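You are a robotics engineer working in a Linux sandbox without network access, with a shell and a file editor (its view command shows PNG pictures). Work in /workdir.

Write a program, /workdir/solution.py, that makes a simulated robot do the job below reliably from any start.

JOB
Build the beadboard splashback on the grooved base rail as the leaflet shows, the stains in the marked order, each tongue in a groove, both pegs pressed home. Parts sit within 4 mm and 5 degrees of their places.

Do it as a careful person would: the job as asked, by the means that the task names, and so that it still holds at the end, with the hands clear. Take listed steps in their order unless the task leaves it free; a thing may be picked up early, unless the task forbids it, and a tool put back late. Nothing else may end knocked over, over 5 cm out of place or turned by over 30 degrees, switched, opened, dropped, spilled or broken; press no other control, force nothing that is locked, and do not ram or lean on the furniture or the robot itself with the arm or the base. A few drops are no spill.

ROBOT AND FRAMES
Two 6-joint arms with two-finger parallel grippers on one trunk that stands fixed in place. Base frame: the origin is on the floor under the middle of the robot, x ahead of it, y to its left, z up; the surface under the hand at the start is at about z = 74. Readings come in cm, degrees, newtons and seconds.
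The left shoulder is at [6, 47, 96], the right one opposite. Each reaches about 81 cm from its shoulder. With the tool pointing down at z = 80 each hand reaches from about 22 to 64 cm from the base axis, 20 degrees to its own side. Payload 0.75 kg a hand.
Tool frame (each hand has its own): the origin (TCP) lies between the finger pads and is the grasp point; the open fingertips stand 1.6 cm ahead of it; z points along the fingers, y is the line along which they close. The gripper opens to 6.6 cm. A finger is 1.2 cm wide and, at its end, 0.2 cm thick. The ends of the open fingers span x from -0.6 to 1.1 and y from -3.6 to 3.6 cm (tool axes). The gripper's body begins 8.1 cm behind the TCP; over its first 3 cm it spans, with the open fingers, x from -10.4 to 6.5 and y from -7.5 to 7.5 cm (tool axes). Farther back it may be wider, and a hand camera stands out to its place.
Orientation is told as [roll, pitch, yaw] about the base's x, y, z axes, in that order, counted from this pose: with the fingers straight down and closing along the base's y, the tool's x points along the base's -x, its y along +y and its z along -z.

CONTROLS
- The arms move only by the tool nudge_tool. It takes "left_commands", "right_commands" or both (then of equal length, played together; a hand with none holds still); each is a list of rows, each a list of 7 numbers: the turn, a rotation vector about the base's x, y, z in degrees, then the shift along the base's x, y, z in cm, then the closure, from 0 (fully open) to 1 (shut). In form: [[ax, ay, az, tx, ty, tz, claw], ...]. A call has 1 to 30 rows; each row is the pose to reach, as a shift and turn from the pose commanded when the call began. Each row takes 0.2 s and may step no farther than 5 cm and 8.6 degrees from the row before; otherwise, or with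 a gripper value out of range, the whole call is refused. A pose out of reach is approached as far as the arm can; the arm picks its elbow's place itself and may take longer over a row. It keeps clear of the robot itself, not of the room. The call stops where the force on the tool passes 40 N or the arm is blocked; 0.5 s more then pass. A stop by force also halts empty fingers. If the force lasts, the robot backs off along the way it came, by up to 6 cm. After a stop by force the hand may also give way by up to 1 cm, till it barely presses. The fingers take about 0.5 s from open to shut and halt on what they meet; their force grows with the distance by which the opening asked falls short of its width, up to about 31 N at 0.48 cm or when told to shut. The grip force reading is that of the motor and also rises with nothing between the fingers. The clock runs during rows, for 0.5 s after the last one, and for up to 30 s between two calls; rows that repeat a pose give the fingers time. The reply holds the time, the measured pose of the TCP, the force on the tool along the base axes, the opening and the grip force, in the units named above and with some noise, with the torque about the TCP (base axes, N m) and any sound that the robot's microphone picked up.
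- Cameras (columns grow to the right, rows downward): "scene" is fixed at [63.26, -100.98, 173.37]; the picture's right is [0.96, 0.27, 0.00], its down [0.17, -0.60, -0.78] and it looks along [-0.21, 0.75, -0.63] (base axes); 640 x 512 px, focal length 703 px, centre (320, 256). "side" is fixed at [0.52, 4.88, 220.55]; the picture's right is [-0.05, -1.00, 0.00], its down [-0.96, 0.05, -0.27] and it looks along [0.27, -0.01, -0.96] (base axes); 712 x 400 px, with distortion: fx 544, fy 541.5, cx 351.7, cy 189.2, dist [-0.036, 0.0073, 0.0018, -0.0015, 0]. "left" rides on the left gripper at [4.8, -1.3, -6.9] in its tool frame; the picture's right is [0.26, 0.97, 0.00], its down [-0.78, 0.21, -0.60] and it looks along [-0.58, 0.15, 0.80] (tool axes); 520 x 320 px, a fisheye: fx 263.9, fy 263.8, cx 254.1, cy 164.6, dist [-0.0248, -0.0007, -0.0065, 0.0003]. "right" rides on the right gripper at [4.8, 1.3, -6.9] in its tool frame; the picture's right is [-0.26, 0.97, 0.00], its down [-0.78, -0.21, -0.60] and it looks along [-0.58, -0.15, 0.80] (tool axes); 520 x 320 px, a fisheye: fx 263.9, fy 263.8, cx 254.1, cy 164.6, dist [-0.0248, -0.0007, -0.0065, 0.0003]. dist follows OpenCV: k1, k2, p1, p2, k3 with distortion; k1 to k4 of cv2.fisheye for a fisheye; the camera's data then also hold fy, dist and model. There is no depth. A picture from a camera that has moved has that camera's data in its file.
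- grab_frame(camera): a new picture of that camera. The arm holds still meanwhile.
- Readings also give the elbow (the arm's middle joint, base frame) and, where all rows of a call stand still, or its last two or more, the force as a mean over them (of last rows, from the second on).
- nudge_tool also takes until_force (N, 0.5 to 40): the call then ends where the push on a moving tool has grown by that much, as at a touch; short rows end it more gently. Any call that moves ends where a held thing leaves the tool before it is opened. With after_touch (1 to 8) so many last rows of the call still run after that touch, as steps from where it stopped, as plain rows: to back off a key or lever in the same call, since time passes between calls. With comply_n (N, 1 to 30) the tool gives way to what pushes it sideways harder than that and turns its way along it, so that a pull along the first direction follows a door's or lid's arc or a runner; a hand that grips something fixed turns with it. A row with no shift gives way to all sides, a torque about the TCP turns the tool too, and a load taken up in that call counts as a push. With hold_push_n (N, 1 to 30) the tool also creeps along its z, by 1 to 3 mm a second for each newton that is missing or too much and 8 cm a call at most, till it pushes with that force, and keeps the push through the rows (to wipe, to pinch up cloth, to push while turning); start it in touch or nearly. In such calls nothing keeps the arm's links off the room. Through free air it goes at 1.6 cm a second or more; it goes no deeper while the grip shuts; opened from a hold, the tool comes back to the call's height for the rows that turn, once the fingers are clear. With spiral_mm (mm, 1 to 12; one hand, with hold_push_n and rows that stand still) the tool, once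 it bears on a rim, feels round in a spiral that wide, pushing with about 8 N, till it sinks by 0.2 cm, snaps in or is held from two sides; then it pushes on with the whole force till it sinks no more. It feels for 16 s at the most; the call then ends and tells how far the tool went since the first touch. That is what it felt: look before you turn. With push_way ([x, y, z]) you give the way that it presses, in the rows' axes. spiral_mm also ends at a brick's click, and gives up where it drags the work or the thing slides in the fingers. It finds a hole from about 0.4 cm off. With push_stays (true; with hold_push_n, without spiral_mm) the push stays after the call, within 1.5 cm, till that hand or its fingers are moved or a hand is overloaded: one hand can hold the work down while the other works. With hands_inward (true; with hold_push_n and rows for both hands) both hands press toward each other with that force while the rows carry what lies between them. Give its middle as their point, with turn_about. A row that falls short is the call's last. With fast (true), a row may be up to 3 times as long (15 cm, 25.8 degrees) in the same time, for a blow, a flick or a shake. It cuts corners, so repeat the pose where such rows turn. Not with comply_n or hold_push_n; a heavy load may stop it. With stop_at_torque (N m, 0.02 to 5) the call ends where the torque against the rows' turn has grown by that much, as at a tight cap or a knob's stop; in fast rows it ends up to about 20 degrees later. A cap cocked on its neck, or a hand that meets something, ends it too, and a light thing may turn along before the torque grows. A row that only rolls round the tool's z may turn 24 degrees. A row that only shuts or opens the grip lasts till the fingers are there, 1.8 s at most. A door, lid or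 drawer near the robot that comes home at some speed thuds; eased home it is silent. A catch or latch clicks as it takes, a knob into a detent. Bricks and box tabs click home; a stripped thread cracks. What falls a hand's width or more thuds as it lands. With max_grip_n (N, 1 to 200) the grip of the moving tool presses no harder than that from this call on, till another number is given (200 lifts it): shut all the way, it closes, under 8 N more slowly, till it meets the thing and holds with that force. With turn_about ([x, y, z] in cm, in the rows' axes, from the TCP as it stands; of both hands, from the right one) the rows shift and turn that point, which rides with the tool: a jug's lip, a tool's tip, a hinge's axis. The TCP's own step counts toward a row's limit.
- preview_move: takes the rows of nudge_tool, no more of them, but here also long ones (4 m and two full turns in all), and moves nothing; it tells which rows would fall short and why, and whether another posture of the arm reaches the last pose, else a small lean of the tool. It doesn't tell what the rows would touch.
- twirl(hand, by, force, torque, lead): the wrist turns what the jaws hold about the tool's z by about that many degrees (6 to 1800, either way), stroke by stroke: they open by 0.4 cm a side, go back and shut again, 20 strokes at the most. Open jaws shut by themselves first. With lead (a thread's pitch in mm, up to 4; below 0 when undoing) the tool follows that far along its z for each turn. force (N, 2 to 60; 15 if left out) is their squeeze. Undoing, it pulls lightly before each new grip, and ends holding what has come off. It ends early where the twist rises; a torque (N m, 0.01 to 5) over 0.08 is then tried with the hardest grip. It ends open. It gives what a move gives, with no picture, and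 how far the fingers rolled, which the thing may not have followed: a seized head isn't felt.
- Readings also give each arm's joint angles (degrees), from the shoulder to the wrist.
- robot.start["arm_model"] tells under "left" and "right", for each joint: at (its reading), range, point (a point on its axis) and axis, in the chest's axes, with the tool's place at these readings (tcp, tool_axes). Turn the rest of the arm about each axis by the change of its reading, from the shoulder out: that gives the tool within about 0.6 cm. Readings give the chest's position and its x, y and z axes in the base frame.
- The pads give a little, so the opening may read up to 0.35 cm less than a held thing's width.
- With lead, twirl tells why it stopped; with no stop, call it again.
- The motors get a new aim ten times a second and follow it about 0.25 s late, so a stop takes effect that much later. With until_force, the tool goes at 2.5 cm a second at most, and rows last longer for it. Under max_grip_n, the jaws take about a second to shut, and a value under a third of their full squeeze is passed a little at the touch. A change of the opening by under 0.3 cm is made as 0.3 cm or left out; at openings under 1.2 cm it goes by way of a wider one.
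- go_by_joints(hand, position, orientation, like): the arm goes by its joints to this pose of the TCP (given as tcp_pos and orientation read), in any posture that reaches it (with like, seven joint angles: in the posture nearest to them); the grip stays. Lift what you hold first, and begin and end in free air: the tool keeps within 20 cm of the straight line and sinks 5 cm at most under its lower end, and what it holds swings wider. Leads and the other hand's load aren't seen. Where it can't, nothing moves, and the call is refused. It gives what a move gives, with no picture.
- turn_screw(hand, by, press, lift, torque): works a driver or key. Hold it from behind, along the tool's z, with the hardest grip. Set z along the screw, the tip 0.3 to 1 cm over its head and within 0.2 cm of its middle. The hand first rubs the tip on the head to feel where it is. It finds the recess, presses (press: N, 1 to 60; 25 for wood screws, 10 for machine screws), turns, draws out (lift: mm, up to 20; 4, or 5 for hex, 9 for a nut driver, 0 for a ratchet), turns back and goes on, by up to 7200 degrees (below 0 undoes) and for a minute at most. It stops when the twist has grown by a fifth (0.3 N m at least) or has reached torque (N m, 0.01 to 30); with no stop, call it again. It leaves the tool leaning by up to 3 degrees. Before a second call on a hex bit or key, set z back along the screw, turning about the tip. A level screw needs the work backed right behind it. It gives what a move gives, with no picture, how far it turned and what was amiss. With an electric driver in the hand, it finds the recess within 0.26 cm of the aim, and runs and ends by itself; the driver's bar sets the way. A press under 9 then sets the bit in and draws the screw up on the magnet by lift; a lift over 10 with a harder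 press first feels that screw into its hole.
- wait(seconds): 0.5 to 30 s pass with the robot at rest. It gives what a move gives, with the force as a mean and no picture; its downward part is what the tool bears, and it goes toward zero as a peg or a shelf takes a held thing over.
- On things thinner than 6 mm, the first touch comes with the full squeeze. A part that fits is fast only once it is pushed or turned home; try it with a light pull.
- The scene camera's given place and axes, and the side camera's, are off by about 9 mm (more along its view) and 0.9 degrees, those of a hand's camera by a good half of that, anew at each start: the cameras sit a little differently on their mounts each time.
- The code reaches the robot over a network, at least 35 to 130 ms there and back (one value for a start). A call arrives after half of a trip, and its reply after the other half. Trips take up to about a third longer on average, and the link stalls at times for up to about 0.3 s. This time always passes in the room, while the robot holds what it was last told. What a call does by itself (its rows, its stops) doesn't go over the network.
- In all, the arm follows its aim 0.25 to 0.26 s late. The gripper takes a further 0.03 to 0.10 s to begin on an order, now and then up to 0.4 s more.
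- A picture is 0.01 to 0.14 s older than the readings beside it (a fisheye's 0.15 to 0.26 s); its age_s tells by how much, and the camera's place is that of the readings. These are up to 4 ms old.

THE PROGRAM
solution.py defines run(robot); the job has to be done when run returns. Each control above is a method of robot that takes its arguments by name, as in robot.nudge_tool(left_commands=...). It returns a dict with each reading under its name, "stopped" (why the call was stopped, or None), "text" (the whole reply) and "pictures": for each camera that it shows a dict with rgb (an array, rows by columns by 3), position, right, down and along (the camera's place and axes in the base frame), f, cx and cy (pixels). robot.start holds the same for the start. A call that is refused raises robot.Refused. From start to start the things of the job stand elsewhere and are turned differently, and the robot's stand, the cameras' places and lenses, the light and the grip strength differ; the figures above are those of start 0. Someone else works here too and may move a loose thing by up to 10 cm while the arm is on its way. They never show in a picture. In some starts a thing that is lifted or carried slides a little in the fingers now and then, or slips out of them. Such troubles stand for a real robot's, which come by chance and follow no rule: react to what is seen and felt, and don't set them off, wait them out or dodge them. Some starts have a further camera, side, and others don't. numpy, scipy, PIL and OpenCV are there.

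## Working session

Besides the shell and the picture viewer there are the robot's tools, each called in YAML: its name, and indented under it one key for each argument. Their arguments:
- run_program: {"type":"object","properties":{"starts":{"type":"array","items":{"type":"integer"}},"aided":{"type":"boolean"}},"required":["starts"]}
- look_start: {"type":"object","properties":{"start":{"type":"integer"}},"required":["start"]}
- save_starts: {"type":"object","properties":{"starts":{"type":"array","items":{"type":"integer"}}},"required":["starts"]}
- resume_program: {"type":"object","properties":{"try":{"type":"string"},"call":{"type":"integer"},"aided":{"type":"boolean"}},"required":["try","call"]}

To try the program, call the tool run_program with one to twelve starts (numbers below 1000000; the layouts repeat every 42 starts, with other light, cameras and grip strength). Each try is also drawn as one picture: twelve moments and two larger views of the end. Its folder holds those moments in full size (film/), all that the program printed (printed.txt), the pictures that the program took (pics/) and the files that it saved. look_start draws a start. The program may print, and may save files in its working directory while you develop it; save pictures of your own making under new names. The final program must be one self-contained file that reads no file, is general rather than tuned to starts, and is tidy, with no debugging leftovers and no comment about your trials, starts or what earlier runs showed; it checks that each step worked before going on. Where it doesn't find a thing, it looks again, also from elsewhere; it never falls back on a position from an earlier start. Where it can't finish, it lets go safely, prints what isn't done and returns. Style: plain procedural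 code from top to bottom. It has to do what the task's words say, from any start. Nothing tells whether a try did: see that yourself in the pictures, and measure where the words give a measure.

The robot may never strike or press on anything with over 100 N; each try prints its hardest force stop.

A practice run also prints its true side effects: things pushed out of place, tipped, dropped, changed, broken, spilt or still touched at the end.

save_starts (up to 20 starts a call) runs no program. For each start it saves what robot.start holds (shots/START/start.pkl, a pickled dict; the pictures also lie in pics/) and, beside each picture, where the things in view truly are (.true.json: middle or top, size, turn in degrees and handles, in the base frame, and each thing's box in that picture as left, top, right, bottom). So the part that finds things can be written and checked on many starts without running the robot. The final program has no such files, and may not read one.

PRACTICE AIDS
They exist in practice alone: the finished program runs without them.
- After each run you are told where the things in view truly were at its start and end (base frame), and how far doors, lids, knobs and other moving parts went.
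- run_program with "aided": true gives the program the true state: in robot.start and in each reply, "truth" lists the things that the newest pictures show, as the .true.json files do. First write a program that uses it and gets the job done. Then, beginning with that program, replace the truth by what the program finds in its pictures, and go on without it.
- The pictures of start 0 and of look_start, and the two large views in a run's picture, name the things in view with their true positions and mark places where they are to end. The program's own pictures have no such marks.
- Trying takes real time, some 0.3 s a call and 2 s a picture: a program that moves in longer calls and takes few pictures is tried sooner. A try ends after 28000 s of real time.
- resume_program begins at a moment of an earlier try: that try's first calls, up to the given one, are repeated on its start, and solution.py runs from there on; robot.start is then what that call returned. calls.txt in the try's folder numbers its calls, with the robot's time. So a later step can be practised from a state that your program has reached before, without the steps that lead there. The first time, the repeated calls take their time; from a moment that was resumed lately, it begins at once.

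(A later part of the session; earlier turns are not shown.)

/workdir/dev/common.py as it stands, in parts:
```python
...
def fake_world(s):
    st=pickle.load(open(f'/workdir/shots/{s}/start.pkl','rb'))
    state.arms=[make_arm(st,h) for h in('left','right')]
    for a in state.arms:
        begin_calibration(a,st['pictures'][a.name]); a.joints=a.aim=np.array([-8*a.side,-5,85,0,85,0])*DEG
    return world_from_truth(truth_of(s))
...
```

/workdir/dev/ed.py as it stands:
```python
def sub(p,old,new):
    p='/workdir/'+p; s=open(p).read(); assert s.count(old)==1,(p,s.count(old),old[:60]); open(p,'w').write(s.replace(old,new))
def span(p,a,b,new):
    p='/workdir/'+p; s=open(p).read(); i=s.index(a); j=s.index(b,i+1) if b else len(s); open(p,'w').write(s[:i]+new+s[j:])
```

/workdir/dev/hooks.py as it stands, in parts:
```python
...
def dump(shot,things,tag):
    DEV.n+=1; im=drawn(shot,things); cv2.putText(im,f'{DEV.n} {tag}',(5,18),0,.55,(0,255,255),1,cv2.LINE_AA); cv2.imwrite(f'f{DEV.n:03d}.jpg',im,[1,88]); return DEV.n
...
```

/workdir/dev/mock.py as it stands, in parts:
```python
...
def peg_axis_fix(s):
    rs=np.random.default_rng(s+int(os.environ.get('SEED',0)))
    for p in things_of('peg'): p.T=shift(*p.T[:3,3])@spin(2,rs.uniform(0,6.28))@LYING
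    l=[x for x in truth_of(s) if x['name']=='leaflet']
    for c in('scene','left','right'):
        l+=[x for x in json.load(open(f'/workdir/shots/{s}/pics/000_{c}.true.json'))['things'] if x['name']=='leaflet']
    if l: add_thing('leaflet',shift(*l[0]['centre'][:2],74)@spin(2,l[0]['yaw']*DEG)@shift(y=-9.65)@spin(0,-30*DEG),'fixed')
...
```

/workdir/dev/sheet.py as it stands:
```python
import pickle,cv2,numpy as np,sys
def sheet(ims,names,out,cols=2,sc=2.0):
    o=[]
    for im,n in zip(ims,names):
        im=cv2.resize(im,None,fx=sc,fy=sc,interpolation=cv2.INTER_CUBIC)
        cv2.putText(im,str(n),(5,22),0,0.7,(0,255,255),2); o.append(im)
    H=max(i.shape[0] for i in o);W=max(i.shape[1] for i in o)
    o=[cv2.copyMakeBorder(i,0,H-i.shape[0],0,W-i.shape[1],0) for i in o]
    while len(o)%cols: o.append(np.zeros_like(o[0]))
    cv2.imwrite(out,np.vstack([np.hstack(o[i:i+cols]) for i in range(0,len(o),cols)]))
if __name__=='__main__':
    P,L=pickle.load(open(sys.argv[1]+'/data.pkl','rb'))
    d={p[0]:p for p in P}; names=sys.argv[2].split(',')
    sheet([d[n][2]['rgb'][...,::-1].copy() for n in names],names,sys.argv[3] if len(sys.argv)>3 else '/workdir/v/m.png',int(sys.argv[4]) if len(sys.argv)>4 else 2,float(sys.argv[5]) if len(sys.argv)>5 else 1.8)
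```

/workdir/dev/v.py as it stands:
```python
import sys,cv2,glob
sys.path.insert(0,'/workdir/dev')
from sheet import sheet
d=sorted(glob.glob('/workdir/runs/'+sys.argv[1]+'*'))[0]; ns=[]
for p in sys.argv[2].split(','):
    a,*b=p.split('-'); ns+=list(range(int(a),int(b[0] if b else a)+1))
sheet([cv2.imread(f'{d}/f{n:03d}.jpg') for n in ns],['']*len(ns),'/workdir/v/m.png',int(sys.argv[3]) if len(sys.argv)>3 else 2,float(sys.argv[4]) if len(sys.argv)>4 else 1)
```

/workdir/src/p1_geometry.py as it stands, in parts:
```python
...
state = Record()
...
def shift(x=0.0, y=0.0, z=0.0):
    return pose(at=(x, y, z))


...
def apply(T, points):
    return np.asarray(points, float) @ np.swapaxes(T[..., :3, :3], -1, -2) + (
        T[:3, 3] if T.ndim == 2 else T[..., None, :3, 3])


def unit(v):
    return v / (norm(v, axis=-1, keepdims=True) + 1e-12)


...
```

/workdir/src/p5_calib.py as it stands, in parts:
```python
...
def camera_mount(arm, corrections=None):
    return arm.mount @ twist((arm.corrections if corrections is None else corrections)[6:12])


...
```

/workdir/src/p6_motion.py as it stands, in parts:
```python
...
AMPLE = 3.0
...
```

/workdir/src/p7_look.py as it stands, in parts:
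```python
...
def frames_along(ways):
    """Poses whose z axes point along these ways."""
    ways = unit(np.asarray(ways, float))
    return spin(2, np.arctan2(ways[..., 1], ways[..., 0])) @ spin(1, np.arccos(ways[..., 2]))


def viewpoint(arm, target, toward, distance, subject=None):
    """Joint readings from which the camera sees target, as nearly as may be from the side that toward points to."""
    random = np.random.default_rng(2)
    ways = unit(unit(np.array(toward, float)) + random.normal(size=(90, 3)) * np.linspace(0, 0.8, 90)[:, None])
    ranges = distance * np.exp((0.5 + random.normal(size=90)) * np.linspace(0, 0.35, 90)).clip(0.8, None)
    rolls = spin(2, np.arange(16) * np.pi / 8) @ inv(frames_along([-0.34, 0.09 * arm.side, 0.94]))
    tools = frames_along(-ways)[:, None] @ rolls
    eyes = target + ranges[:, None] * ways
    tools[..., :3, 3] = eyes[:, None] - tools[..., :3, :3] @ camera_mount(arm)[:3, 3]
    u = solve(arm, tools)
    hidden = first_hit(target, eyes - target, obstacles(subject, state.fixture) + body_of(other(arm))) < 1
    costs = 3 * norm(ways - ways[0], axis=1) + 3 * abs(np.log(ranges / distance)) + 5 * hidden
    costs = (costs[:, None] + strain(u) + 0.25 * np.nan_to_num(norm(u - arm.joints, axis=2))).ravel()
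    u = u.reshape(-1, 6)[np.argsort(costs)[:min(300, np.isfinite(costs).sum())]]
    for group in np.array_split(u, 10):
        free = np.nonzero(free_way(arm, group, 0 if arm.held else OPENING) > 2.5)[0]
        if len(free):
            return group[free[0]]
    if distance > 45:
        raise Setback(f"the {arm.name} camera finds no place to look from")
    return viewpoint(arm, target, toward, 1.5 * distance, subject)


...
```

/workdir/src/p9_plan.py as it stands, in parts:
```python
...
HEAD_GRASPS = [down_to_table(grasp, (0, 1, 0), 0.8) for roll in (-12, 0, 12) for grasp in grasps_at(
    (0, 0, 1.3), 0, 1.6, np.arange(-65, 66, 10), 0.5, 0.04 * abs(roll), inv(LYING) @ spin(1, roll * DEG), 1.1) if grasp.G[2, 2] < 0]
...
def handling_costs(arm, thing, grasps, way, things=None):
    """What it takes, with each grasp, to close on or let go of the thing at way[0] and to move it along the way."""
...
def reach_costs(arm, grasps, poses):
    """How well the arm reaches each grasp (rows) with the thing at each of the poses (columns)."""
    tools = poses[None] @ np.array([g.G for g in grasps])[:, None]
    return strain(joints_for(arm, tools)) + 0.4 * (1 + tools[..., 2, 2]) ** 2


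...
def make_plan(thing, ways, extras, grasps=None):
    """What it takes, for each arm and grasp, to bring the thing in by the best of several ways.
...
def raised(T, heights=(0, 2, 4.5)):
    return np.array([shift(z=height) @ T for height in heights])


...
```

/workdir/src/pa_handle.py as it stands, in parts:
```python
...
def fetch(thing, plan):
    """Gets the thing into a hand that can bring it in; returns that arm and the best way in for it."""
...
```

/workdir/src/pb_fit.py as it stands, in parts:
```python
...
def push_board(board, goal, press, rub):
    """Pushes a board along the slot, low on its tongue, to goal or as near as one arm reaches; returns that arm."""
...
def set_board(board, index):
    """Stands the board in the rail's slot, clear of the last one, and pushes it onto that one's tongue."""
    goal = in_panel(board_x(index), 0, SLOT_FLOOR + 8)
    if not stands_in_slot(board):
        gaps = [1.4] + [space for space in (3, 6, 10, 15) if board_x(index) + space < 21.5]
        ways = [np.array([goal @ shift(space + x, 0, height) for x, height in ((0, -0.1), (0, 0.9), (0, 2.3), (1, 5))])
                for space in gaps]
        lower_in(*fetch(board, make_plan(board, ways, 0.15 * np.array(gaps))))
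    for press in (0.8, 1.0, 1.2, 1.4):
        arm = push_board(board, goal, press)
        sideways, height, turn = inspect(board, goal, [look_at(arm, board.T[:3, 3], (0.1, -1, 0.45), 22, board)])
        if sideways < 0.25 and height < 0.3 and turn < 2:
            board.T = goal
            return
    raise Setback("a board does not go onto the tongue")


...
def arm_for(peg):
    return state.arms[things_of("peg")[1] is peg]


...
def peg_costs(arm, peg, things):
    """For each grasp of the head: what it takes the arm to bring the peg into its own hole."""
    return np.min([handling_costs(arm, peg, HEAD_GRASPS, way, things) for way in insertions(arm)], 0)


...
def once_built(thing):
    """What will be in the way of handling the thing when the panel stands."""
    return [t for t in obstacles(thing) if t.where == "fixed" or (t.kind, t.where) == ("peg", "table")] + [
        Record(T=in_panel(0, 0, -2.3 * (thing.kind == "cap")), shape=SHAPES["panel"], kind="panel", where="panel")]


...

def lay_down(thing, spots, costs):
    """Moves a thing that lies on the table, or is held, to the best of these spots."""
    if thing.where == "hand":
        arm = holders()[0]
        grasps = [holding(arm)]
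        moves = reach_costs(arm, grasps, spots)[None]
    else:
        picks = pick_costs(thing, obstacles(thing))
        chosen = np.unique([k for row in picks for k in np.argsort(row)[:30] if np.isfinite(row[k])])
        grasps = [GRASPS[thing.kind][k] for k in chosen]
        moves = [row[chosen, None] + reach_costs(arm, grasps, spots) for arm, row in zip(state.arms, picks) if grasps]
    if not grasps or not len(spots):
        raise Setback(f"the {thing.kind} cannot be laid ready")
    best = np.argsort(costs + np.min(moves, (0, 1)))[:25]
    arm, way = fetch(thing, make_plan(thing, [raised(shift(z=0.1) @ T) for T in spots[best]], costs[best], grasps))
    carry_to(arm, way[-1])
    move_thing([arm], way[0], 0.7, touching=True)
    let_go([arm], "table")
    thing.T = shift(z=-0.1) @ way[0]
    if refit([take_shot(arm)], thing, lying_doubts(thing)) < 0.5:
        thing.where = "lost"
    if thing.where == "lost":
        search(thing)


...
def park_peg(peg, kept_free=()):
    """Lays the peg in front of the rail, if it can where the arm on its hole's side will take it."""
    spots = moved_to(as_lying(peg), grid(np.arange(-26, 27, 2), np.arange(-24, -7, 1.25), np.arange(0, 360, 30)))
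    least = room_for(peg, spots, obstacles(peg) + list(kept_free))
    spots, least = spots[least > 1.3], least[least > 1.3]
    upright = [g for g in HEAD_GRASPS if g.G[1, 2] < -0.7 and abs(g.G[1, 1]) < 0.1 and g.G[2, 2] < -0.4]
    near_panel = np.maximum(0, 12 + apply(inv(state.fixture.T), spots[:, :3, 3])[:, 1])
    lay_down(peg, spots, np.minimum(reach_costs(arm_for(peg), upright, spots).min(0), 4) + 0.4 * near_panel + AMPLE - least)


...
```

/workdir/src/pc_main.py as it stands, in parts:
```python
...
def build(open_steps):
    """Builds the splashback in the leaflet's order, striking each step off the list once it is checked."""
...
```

```bash
cd /workdir; python3 - <<'EOF'
exec(open('/workdir/dev/ed.py').read())
sub('src/pb_fit.py','''    for press in (0.8, 1.0, 1.2, 1.4):
        arm = push_board(board, goal, press)''','''    for press, rub, allowed in ((2.4, 0.5, 0.18), (2.8, 0.8, 0.22), (3.2, 0.4, 0.27)):
        arm = push_board(board, goal, press, rub)''')
sub('src/pb_fit.py','if sideways < 0.25 and height < 0.3 and turn < 2:','if sideways < allowed and height < 0.3 and turn < 2:')
EOF
sed -n 1,75p runs/023_start43/log.txt | cut -c1-150 | grep -v "saved\|shut" | sed -n '12,64p'; echo; grep -A40 "set_peg" runs/023_start43/log.txt | cut -c1-150 | grep -v "saved" | tail -42
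```

```text
[83s c34] find grooved post@[ 17.1 -20.8   1.3] True [8]
[83s c34] > settle_groove grooved post@[ 17.1 -20.8   1.3]
[92s c36] fit grooved post table [9] 0.43 L118 [ 0.03 -0.   -0.01 -0.    0.26  0.  ]
[92s c36] fit grooved post table [10] 0.43 L118 [ 0.03 -0.   -0.01 -0.    0.25  0.  ]
[92s c36] groove -1.0 0.3856783 11
[97s c37] > settle_groove grooved post@[ 17.1 -20.8   1.3]
[101s c39] fit grooved post table [12] 0.43 L118 [ 0.   -0.   -0.03 -0.    0.03  0.  ]
[101s c39] fit grooved post table [13] 0.43 L118 [ 0.   -0.   -0.03 -0.    0.02  0.  ]
[101s c39] groove -1.0 0.3917246 14
[101s c39] > settle_tongue tongued post@[ -3.1 -15.2   1.3]
[106s c41] fit tongued post table [15] 0.87 L101 [-0.03  0.01 -0.01 -0.   -0.09  0.01]
[109s c43] fit tongued post table [16] 0.88 L106 [0.05 0.   0.08 0.   0.22 0.02]
[109s c43] fit tongued post table [17, 18] 0.95 L208 [-0.02  0.02 -0.03  0.01 -0.17  0.05]
[109s c43] fit tongued post table [19, 20] 0.48 L207 [-0.06 -0.   -0.01 -0.01  0.16 -0.02]
[109s c43] turned False
[109s c43] marks ['bare', 'honey', 'bare', 'honey', 'walnut', 'walnut', 'honey', 'bare', 'honey', 'bare']
[109s c43] things fixture@[ 0.  0. -0.]:fixed board/honey@[-36.5 -19.7   8.5]:rack board/bare@[-34.1 -14.1   8.5]:rack board/walnut@[-36.5  -8.5   8.5
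[109s c43] > park_cap cap@[ 2.4 -6.9  1.1]
[109s c43] > park_post tongued post@[ -3.2 -15.2   1.3] .
[109s c43] > lay_down tongued post@[ -3.2 -15.2   1.3] . .
[123s c44] > pick_up left tongued post@[ -3.2 -15.2   1.3] .
[127s c47] fit tongued post table [21] 0.52 L93 [ 0.    0.01 -0.04 -0.01 -0.27  0.01]
[127s c47] fit tongued post table [22] 0.44 L94 [ 0.09  0.   -0.03 -0.   -1.07 -0.01]
[142s c56] fit tongued post table [23] 0.63 L95 [ 0.04  0.01  0.   -0.01 -0.38  0.02]
[142s c56] > lay_down cap@[ 2.4 -6.9  1.1] . .
[142s c56] > pick_up left cap@[ 2.4 -6.9  1.1] .
[150s c59] fit cap table [24] 0.53 L81 [-0.    0.01  0.   -0.    0.    0.08]
[150s c59] fit cap table [25] 0.54 L81 [-0.    0.01  0.    0.    0.    0.07]
[165s c68] fit cap table [26] 0.74 L81 [ 0.   -0.   -0.    0.    0.   -0.05]
[165s c68] > sweep_peg board/honey@[ 34.5 -19.7   8.5] peg@[3.6 4.4 0.8]
[174s c69] > pick_up right board/honey@[ 34.5 -19.7   8.5] .
[180s c72] fit board rack [27] 0.79 L35 [-0.01 -0.02 -0.    0.25  0.02  0.12]
[186s c76] > hand_over right . 0
[196s c79] fit board hand [28] 0.54 L54 [ 0.24  0.    0.09  0.72 -0.67 -0.69]
[196s c79] fit board hand [29] 0.53 L53 [ 0.3  -0.01  0.09  0.67 -1.16 -0.69]
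[196s c79] fit board hand [30] 0.55 L53 [ 0.29  0.    0.16  0.75 -0.91 -0.57]
[202s c82] fit board hand [31] 0.75 L64 [-0.28  0.14  0.02 -0.04  0.36  0.08]
[227s c93] fit board hand [32, 33] 0.85 L174 [-0.07  0.07 -0.05  0.07  0.88 -0.06]
[243s c98] > search peg@[-2.   3.9  8.3]
[263s c105] find peg@[-5.  13.3  0.8] False [34]
[315s c130] find peg@[-7.4 14.3  0.8] False [35]
[315s c130]   !! search Setback the peg is nowhere to be seen ['search:2016']
[315s c130] > recover
[315s c130] > search peg@[-7.4 14.3  0.8]
[334s c137] find peg@[-2.1  6.1  0.8] True [36]
[334s c137] > sweep_peg board/honey@[-16.4  11.7  23.1] peg@[-2.1  6.1  0.8]
[351s c142] fit board hand [37, 38] 0.85 L162 [-0.11 -0.2   0.08  0.36  0.37  0.27]
[366s c146] > search peg@[-7.9  8.7  8.3]
[387s c154] find peg@[-9.2 11.   0.8] True [39]
[387s c154] > rack_again board/honey@[-16.8   5.9  23.2]
[387s c154] > hand_over left . 1
[405s c157] fit board hand [40] 0.83 L70 [-0.02  0.05  0.06 -0.21 -0.17 -0.27]
[411s c160] fit board hand [41] 0.30 L45 [0.04 0.04 0.   0.3  1.   0.14]

[1862s c756] > press_down peg@[-24.    0.1  19.8] . 2.1
[1878s c761]   poke left [-0.76  1.8   0.01 18.2  -2.51 -4.5 ]
[1886s c764] fit peg panel [160] 0.95 L18 [-0.08 -0.01 -0.09  0.08 -0.05  0.  ]
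[1886s c764] inspect peg [ 0.08 -0.09  0.09]
[1886s c764] > set_peg peg@[ -9.3 -19.1   0.8]
[1886s c764] > take_peg peg@[ -9.3 -19.1   0.8] right
[1886s c764] > park_peg peg@[ -9.3 -19.1   0.8]
[1886s c764] > lay_down peg@[ -9.3 -19.1   0.8] . .
[1895s c765] > pick_up left peg@[ -9.3 -19.1   0.8] .
[1901s c768] fit peg table [161] 0.44 L47 [ 0.01  0.    0.01 -0.03  3.23 -0.3 ]
[1901s c768] fit peg table [162] 0.44 L47 [ 0.01  0.    0.01  0.11  3.25 -0.33]
[1906s c771]   shut [-0.03 -0.02  0.09  0.16  0.04  0.13] [1.42]
[1917s c777] fit peg table [163] 0.63 L48 [-0.25 -0.02 -0.21  1.15  1.1  -0.24]
[1917s c777]   !! take_peg Setback no grasp brings the peg to its hole ['take_peg:1759']
[1917s c777] > recover
[1917s c777] > search peg@[  7.7 -23.8   0.8]
[1944s c785] find peg@[  7.8 -23.8   0.8] True [164]
[1951s c786] > set_peg peg@[  7.8 -23.8   0.8]
[1951s c786] > take_peg peg@[  7.8 -23.8   0.8] right
[1951s c786] > pick_up right peg@[  7.8 -23.8   0.8] .
[1957s c789] fit peg table [165] 0.00 L38 [ 0. -0. -0. -0.  0. -0.]
[1957s c789] fit peg table [166] 0.20 L38 [-0.97  0.   -0.82  0.2  -1.05 -0.05]
[1957s c789]   !! pick_up Setback the peg is no longer where it was ['pick_up:1461', 'close_on:1427', 'confirm:1400']
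[1957s c789] > recover
[1957s c789] > search peg@[  7.8 -23.8   0.8]
[1975s c796] find peg@[ 17.1 -25.9   0.8] True [167]
[1982s c797] > set_peg peg@[ 17.1 -25.9   0.8]
[1982s c797] > take_peg peg@[ 17.1 -25.9   0.8] right
[1982s c797] > pick_up right peg@[ 17.1 -25.9   0.8] .
[1987s c800] fit peg table [168] 0.71 L48 [ 0.   -0.    0.03  1.02 -0.18  0.5 ]
[1993s c803]   shut [ 0.07 -0.01  0.13 -0.26  0.27  0.09] [1.44]
[1994s c804] > start_peg peg@[ 17.1 -25.9   5.1] right
[2014s c810] fit peg hand [169, 170] 0.55 L74 [ 0.14 -0.    0.07 -0.47 -1.28 -0.28]
[2014s c810] fit peg hand [171, 172] 0.58 L74 [ 0.14 -0.    0.07 -0.44 -1.28 -0.29]
[2014s c810]   hole [-0.05 -0.15]
[2019s c813]   follow False [ 0.17  0.1   0.61  0.68 -0.56 -0.11] [ 1.2 -1.4  6. ]
[2019s c815] fit peg hand [173, 174] 0.60 L52 [-0.02 -0.01 -0.1  -2.62  0.47  0.16]
[2023s c817] > press_down peg@[23.9 -0.1 20.7] . 1.8
[2036s c822]   poke right [-0.99  7.3  -0.01 14.4  -2.93 -3.8 ]
[2047s c826] fit peg panel [175] 0.98 L9 [ 0.06 -0.01 -0.06  0.08  0.02  0.  ]
[2047s c826] inspect peg [ 0.06 -0.06  0.08]
[2070s c830] end cpu 165.55735002300003
```

```bash
cd /workdir; for d in runs/023_* runs/024_* runs/022_*; do echo $d $(stat -c %y $d/s01.pkl $d/f001.jpg 2>/dev/null| cut -c12-19) $(stat -c %y $d/log.txt | cut -c12-19); done; ps aux --sort=-%cpu | head -4 | cut -c1-150; python3 dev/v.py 023_start43 34-36,165 2 0.8
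```

```text
runs/023_start3 13:08:04 13:07:37 13:38:35
runs/023_start43 13:07:51 13:07:33 13:50:51
runs/023_start48 13:08:04 13:07:38 13:39:48
runs/023_start52 13:07:52 13:07:36 13:27:59
runs/024_start48 14:09:39 14:43:17
runs/022_start0 12:48:34 12:48:46 12:53:59
USER       PID %CPU %MEM    VSZ   RSS TTY      STAT START   TIME COMMAND
root         1  0.3  0.3  66300 13440 ?        S<Ll 07:58   1:15 /process_api --firecracker-init --addr 0.0.0.0:2024 --max-ws-buffer-size 32768 --bloc
root      5560  0.2  0.0      0     0 ?        I    14:09   0:04 [kdamond.0]
```

View /workdir/v/m.png

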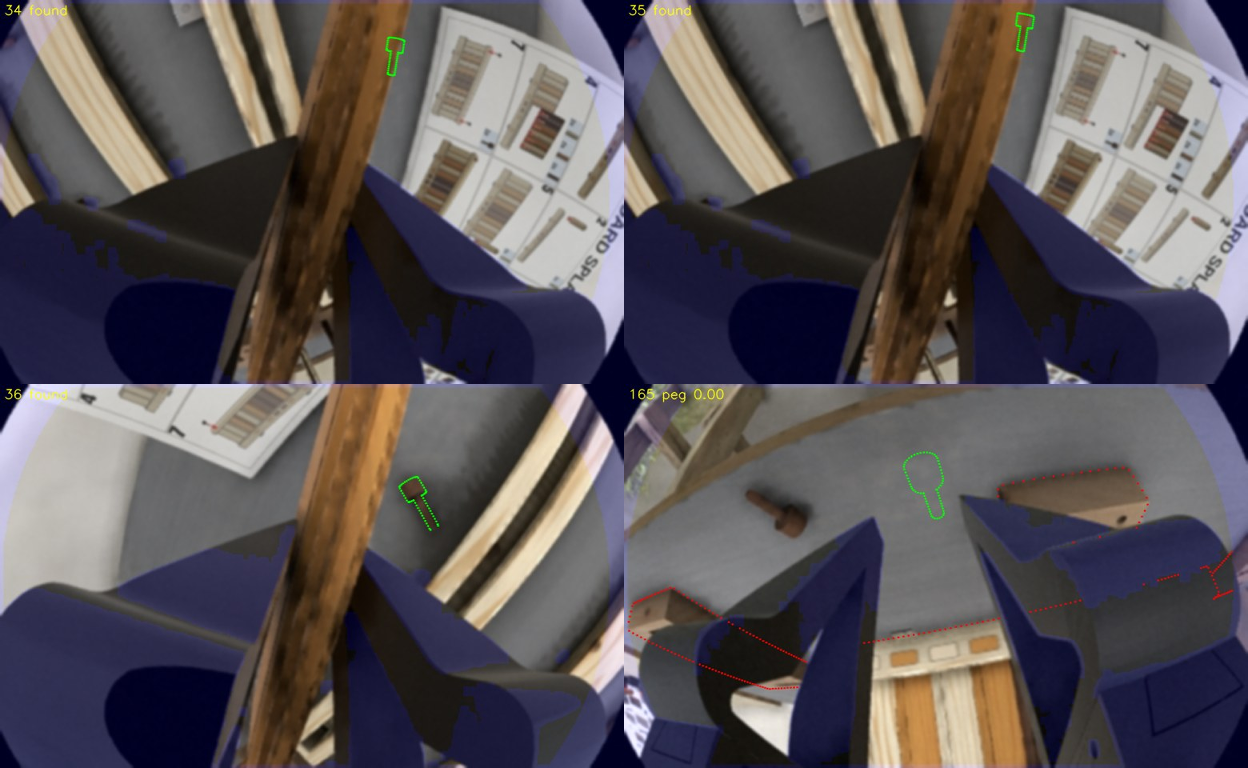

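```bash
cd /workdir; cat > /tmp/e4.py <<'EOF'
exec(open('/workdir/dev/ed.py').read())
sub('src/p7_look.py','def viewpoint(arm,','''def line_of_sight(arm):
    """The way, in the tool's axes, in which the camera sees past the fingers and what they hold."""
    ways = unit(np.array([(-0.34, 0.09 * arm.side, 0.94), (-0.25, 0.5, 0.9), (-0.25, -0.5, 0.9)]))
    if not arm.held:
        return ways[0]
    rays = unit(apply(arm.grip, arm.held.shape.skin) - camera_mount(arm)[:3, 3])
    return ways[(ways @ rays.T).max(1).argmin()]


def viewpoint(arm,''')
sub('src/p7_look.py','inv(frames_along([-0.34, 0.09 * arm.side, 0.94]))','inv(frames_along(line_of_sight(arm)))')
sub('src/pb_fit.py','''def lay_down(thing, spots, costs):
    """Moves a thing that lies on the table, or is held, to the best of these spots."""''','''def lay_down(thing, spots, costs, judge=None):
    """Moves a thing that lies on the table, or is held, to the best of these spots; judge adds to the cost of a spot."""''')
sub('src/pb_fit.py','''    best = np.argsort(costs + np.min(moves, (0, 1)))[:25]
    arm, way = fetch(thing, make_plan(thing, [raised(shift(z=0.1) @ T) for T in spots[best]], costs[best], grasps))
''','''    best = np.argsort(costs + np.min(moves, (0, 1)))[:50]
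    extras = costs[best] + [judge(T) if judge else 0 for T in spots[best]]
    arm, way = fetch(thing, make_plan(thing, [raised(shift(z=0.1) @ T) for T in spots[best]], extras, grasps))
''')
sub('src/pb_fit.py','''    lay_down(peg, spots, np.minimum(reach_costs(arm_for(peg), upright, spots).min(0), 4) + 0.4 * near_panel + AMPLE - least)
''','''    arm, later = arm_for(peg), once_built(peg)
    inserting = peg_costs(arm, peg, later)
    lay_down(peg, spots, np.minimum(reach_costs(arm, upright, spots).min(0), 4) + 0.4 * near_panel + AMPLE - least,
             lambda T: min((inserting + handling_costs(arm, peg, HEAD_GRASPS, raised(T), later)).min(), 5))
''')
EOF
python3 /tmp/e4.py; cat > dev/t31.py <<'EOF'
__name__='x'
exec(open('/workdir/dev/mock.py').read())
s=int(sys.argv[1]); d=fake_world(s); peg_axis_fix(s); state.robot=R
for a in state.arms: a.want=None
TRIES=1
def show():
    for t in state.things:
        if t.where=='table': L=inv(state.fixture.T)@t.T; print(t.kind,L[:3,3],L[:3,0],L[:3,2])
show()
try: build(list(range(15)))
except GiveUp as e: print(e)
show(); state.robot=None; pickle.dump(state,open(f'/tmp/st{s}.pkl','wb'))
EOF
export OMP_NUM_THREADS=1; (python3 dev/t31.py 41 > /tmp/a41.txt &); python3 dev/t31.py 2; sleep 5; cat /tmp/a41.txt; cat dev/t24.py
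```

```text
tongued post [-19.46 -21.61   1.3 ] [-0.22 -0.97  0.  ] [-0.97  0.22  0.  ]
grooved post [ 18.7 -16.7   1.3] [0.02 1.   0.  ] [ 1.   -0.02  0.  ]
cap [ -2.5 -10.    1.1] [ 1.   -0.03  0.  ] [0. 0. 1.]
peg [4.7 4.7 0.8] [-1.   -0.07  0.  ] [-0.07  1.    0.  ]
peg [ 5.2 -3.9  0.8] [-0.95 -0.3   0.  ] [-0.3   0.95  0.  ]
__name__='x'; exec(open('/workdir/dev/mock.py').read())
st=pickle.load(open('shots/0/start.pkl','rb')); print(st['arm_model']['left']['range'])
fake_world(2); cap=things_of('cap')[0]; cap.T=in_panel(0,-12,1.1); way=cap_way(cap.T); arm=state.arms[0]
for x in (21,24.5):
  for g in grasps_at((-x,0,0),1,3.6,[-50,-45,-40,-30,30,40,45,50],.5,spare=1.8):
    u=solve(arm,way@g.G)
    if np.isfinite(u).all(): print(x,g.G[:3,2],g.G[:3,0],(u[[0,-2]]/DEG).round().tolist(),clearance(arm,u[:1],5.4,[cap]),clearance(arm,u,3.6,once_built(cap)).min())Traceback (most recent call last):
  File "/workdir/dev/t31.py", line 10, in <module>
    try: build(list(range(15)))
         ~~~~~^^^^^^^^^^^^^^^^^
  File "/workdir/src/pc_main.py", line 149, in build
    attempt(ready_peg, peg)
    ~~~~~~~^^^^^^^^^^^^^^^^
  File "/workdir/src/pc_main.py", line 89, in attempt
    return action(thing, *details)
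  File "/workdir/src/pc_main.py", line 138, in ready_peg
    attempt(rack_again, board)
    ~~~~~~~^^^^^^^^^^^^^^^^^^^
  File "/workdir/src/pc_main.py", line 89, in attempt
    return action(thing, *details)
  File "<string>", line 46, in g
  File "/workdir/src/pb_fit.py", line 426, in rack_again
    lower_in(arm, way, "rack")
    ~~~~~~~~^^^^^^^^^^^^^^^^^^
TypeError: lower_in() takes 2 positional arguments but 3 were given
```

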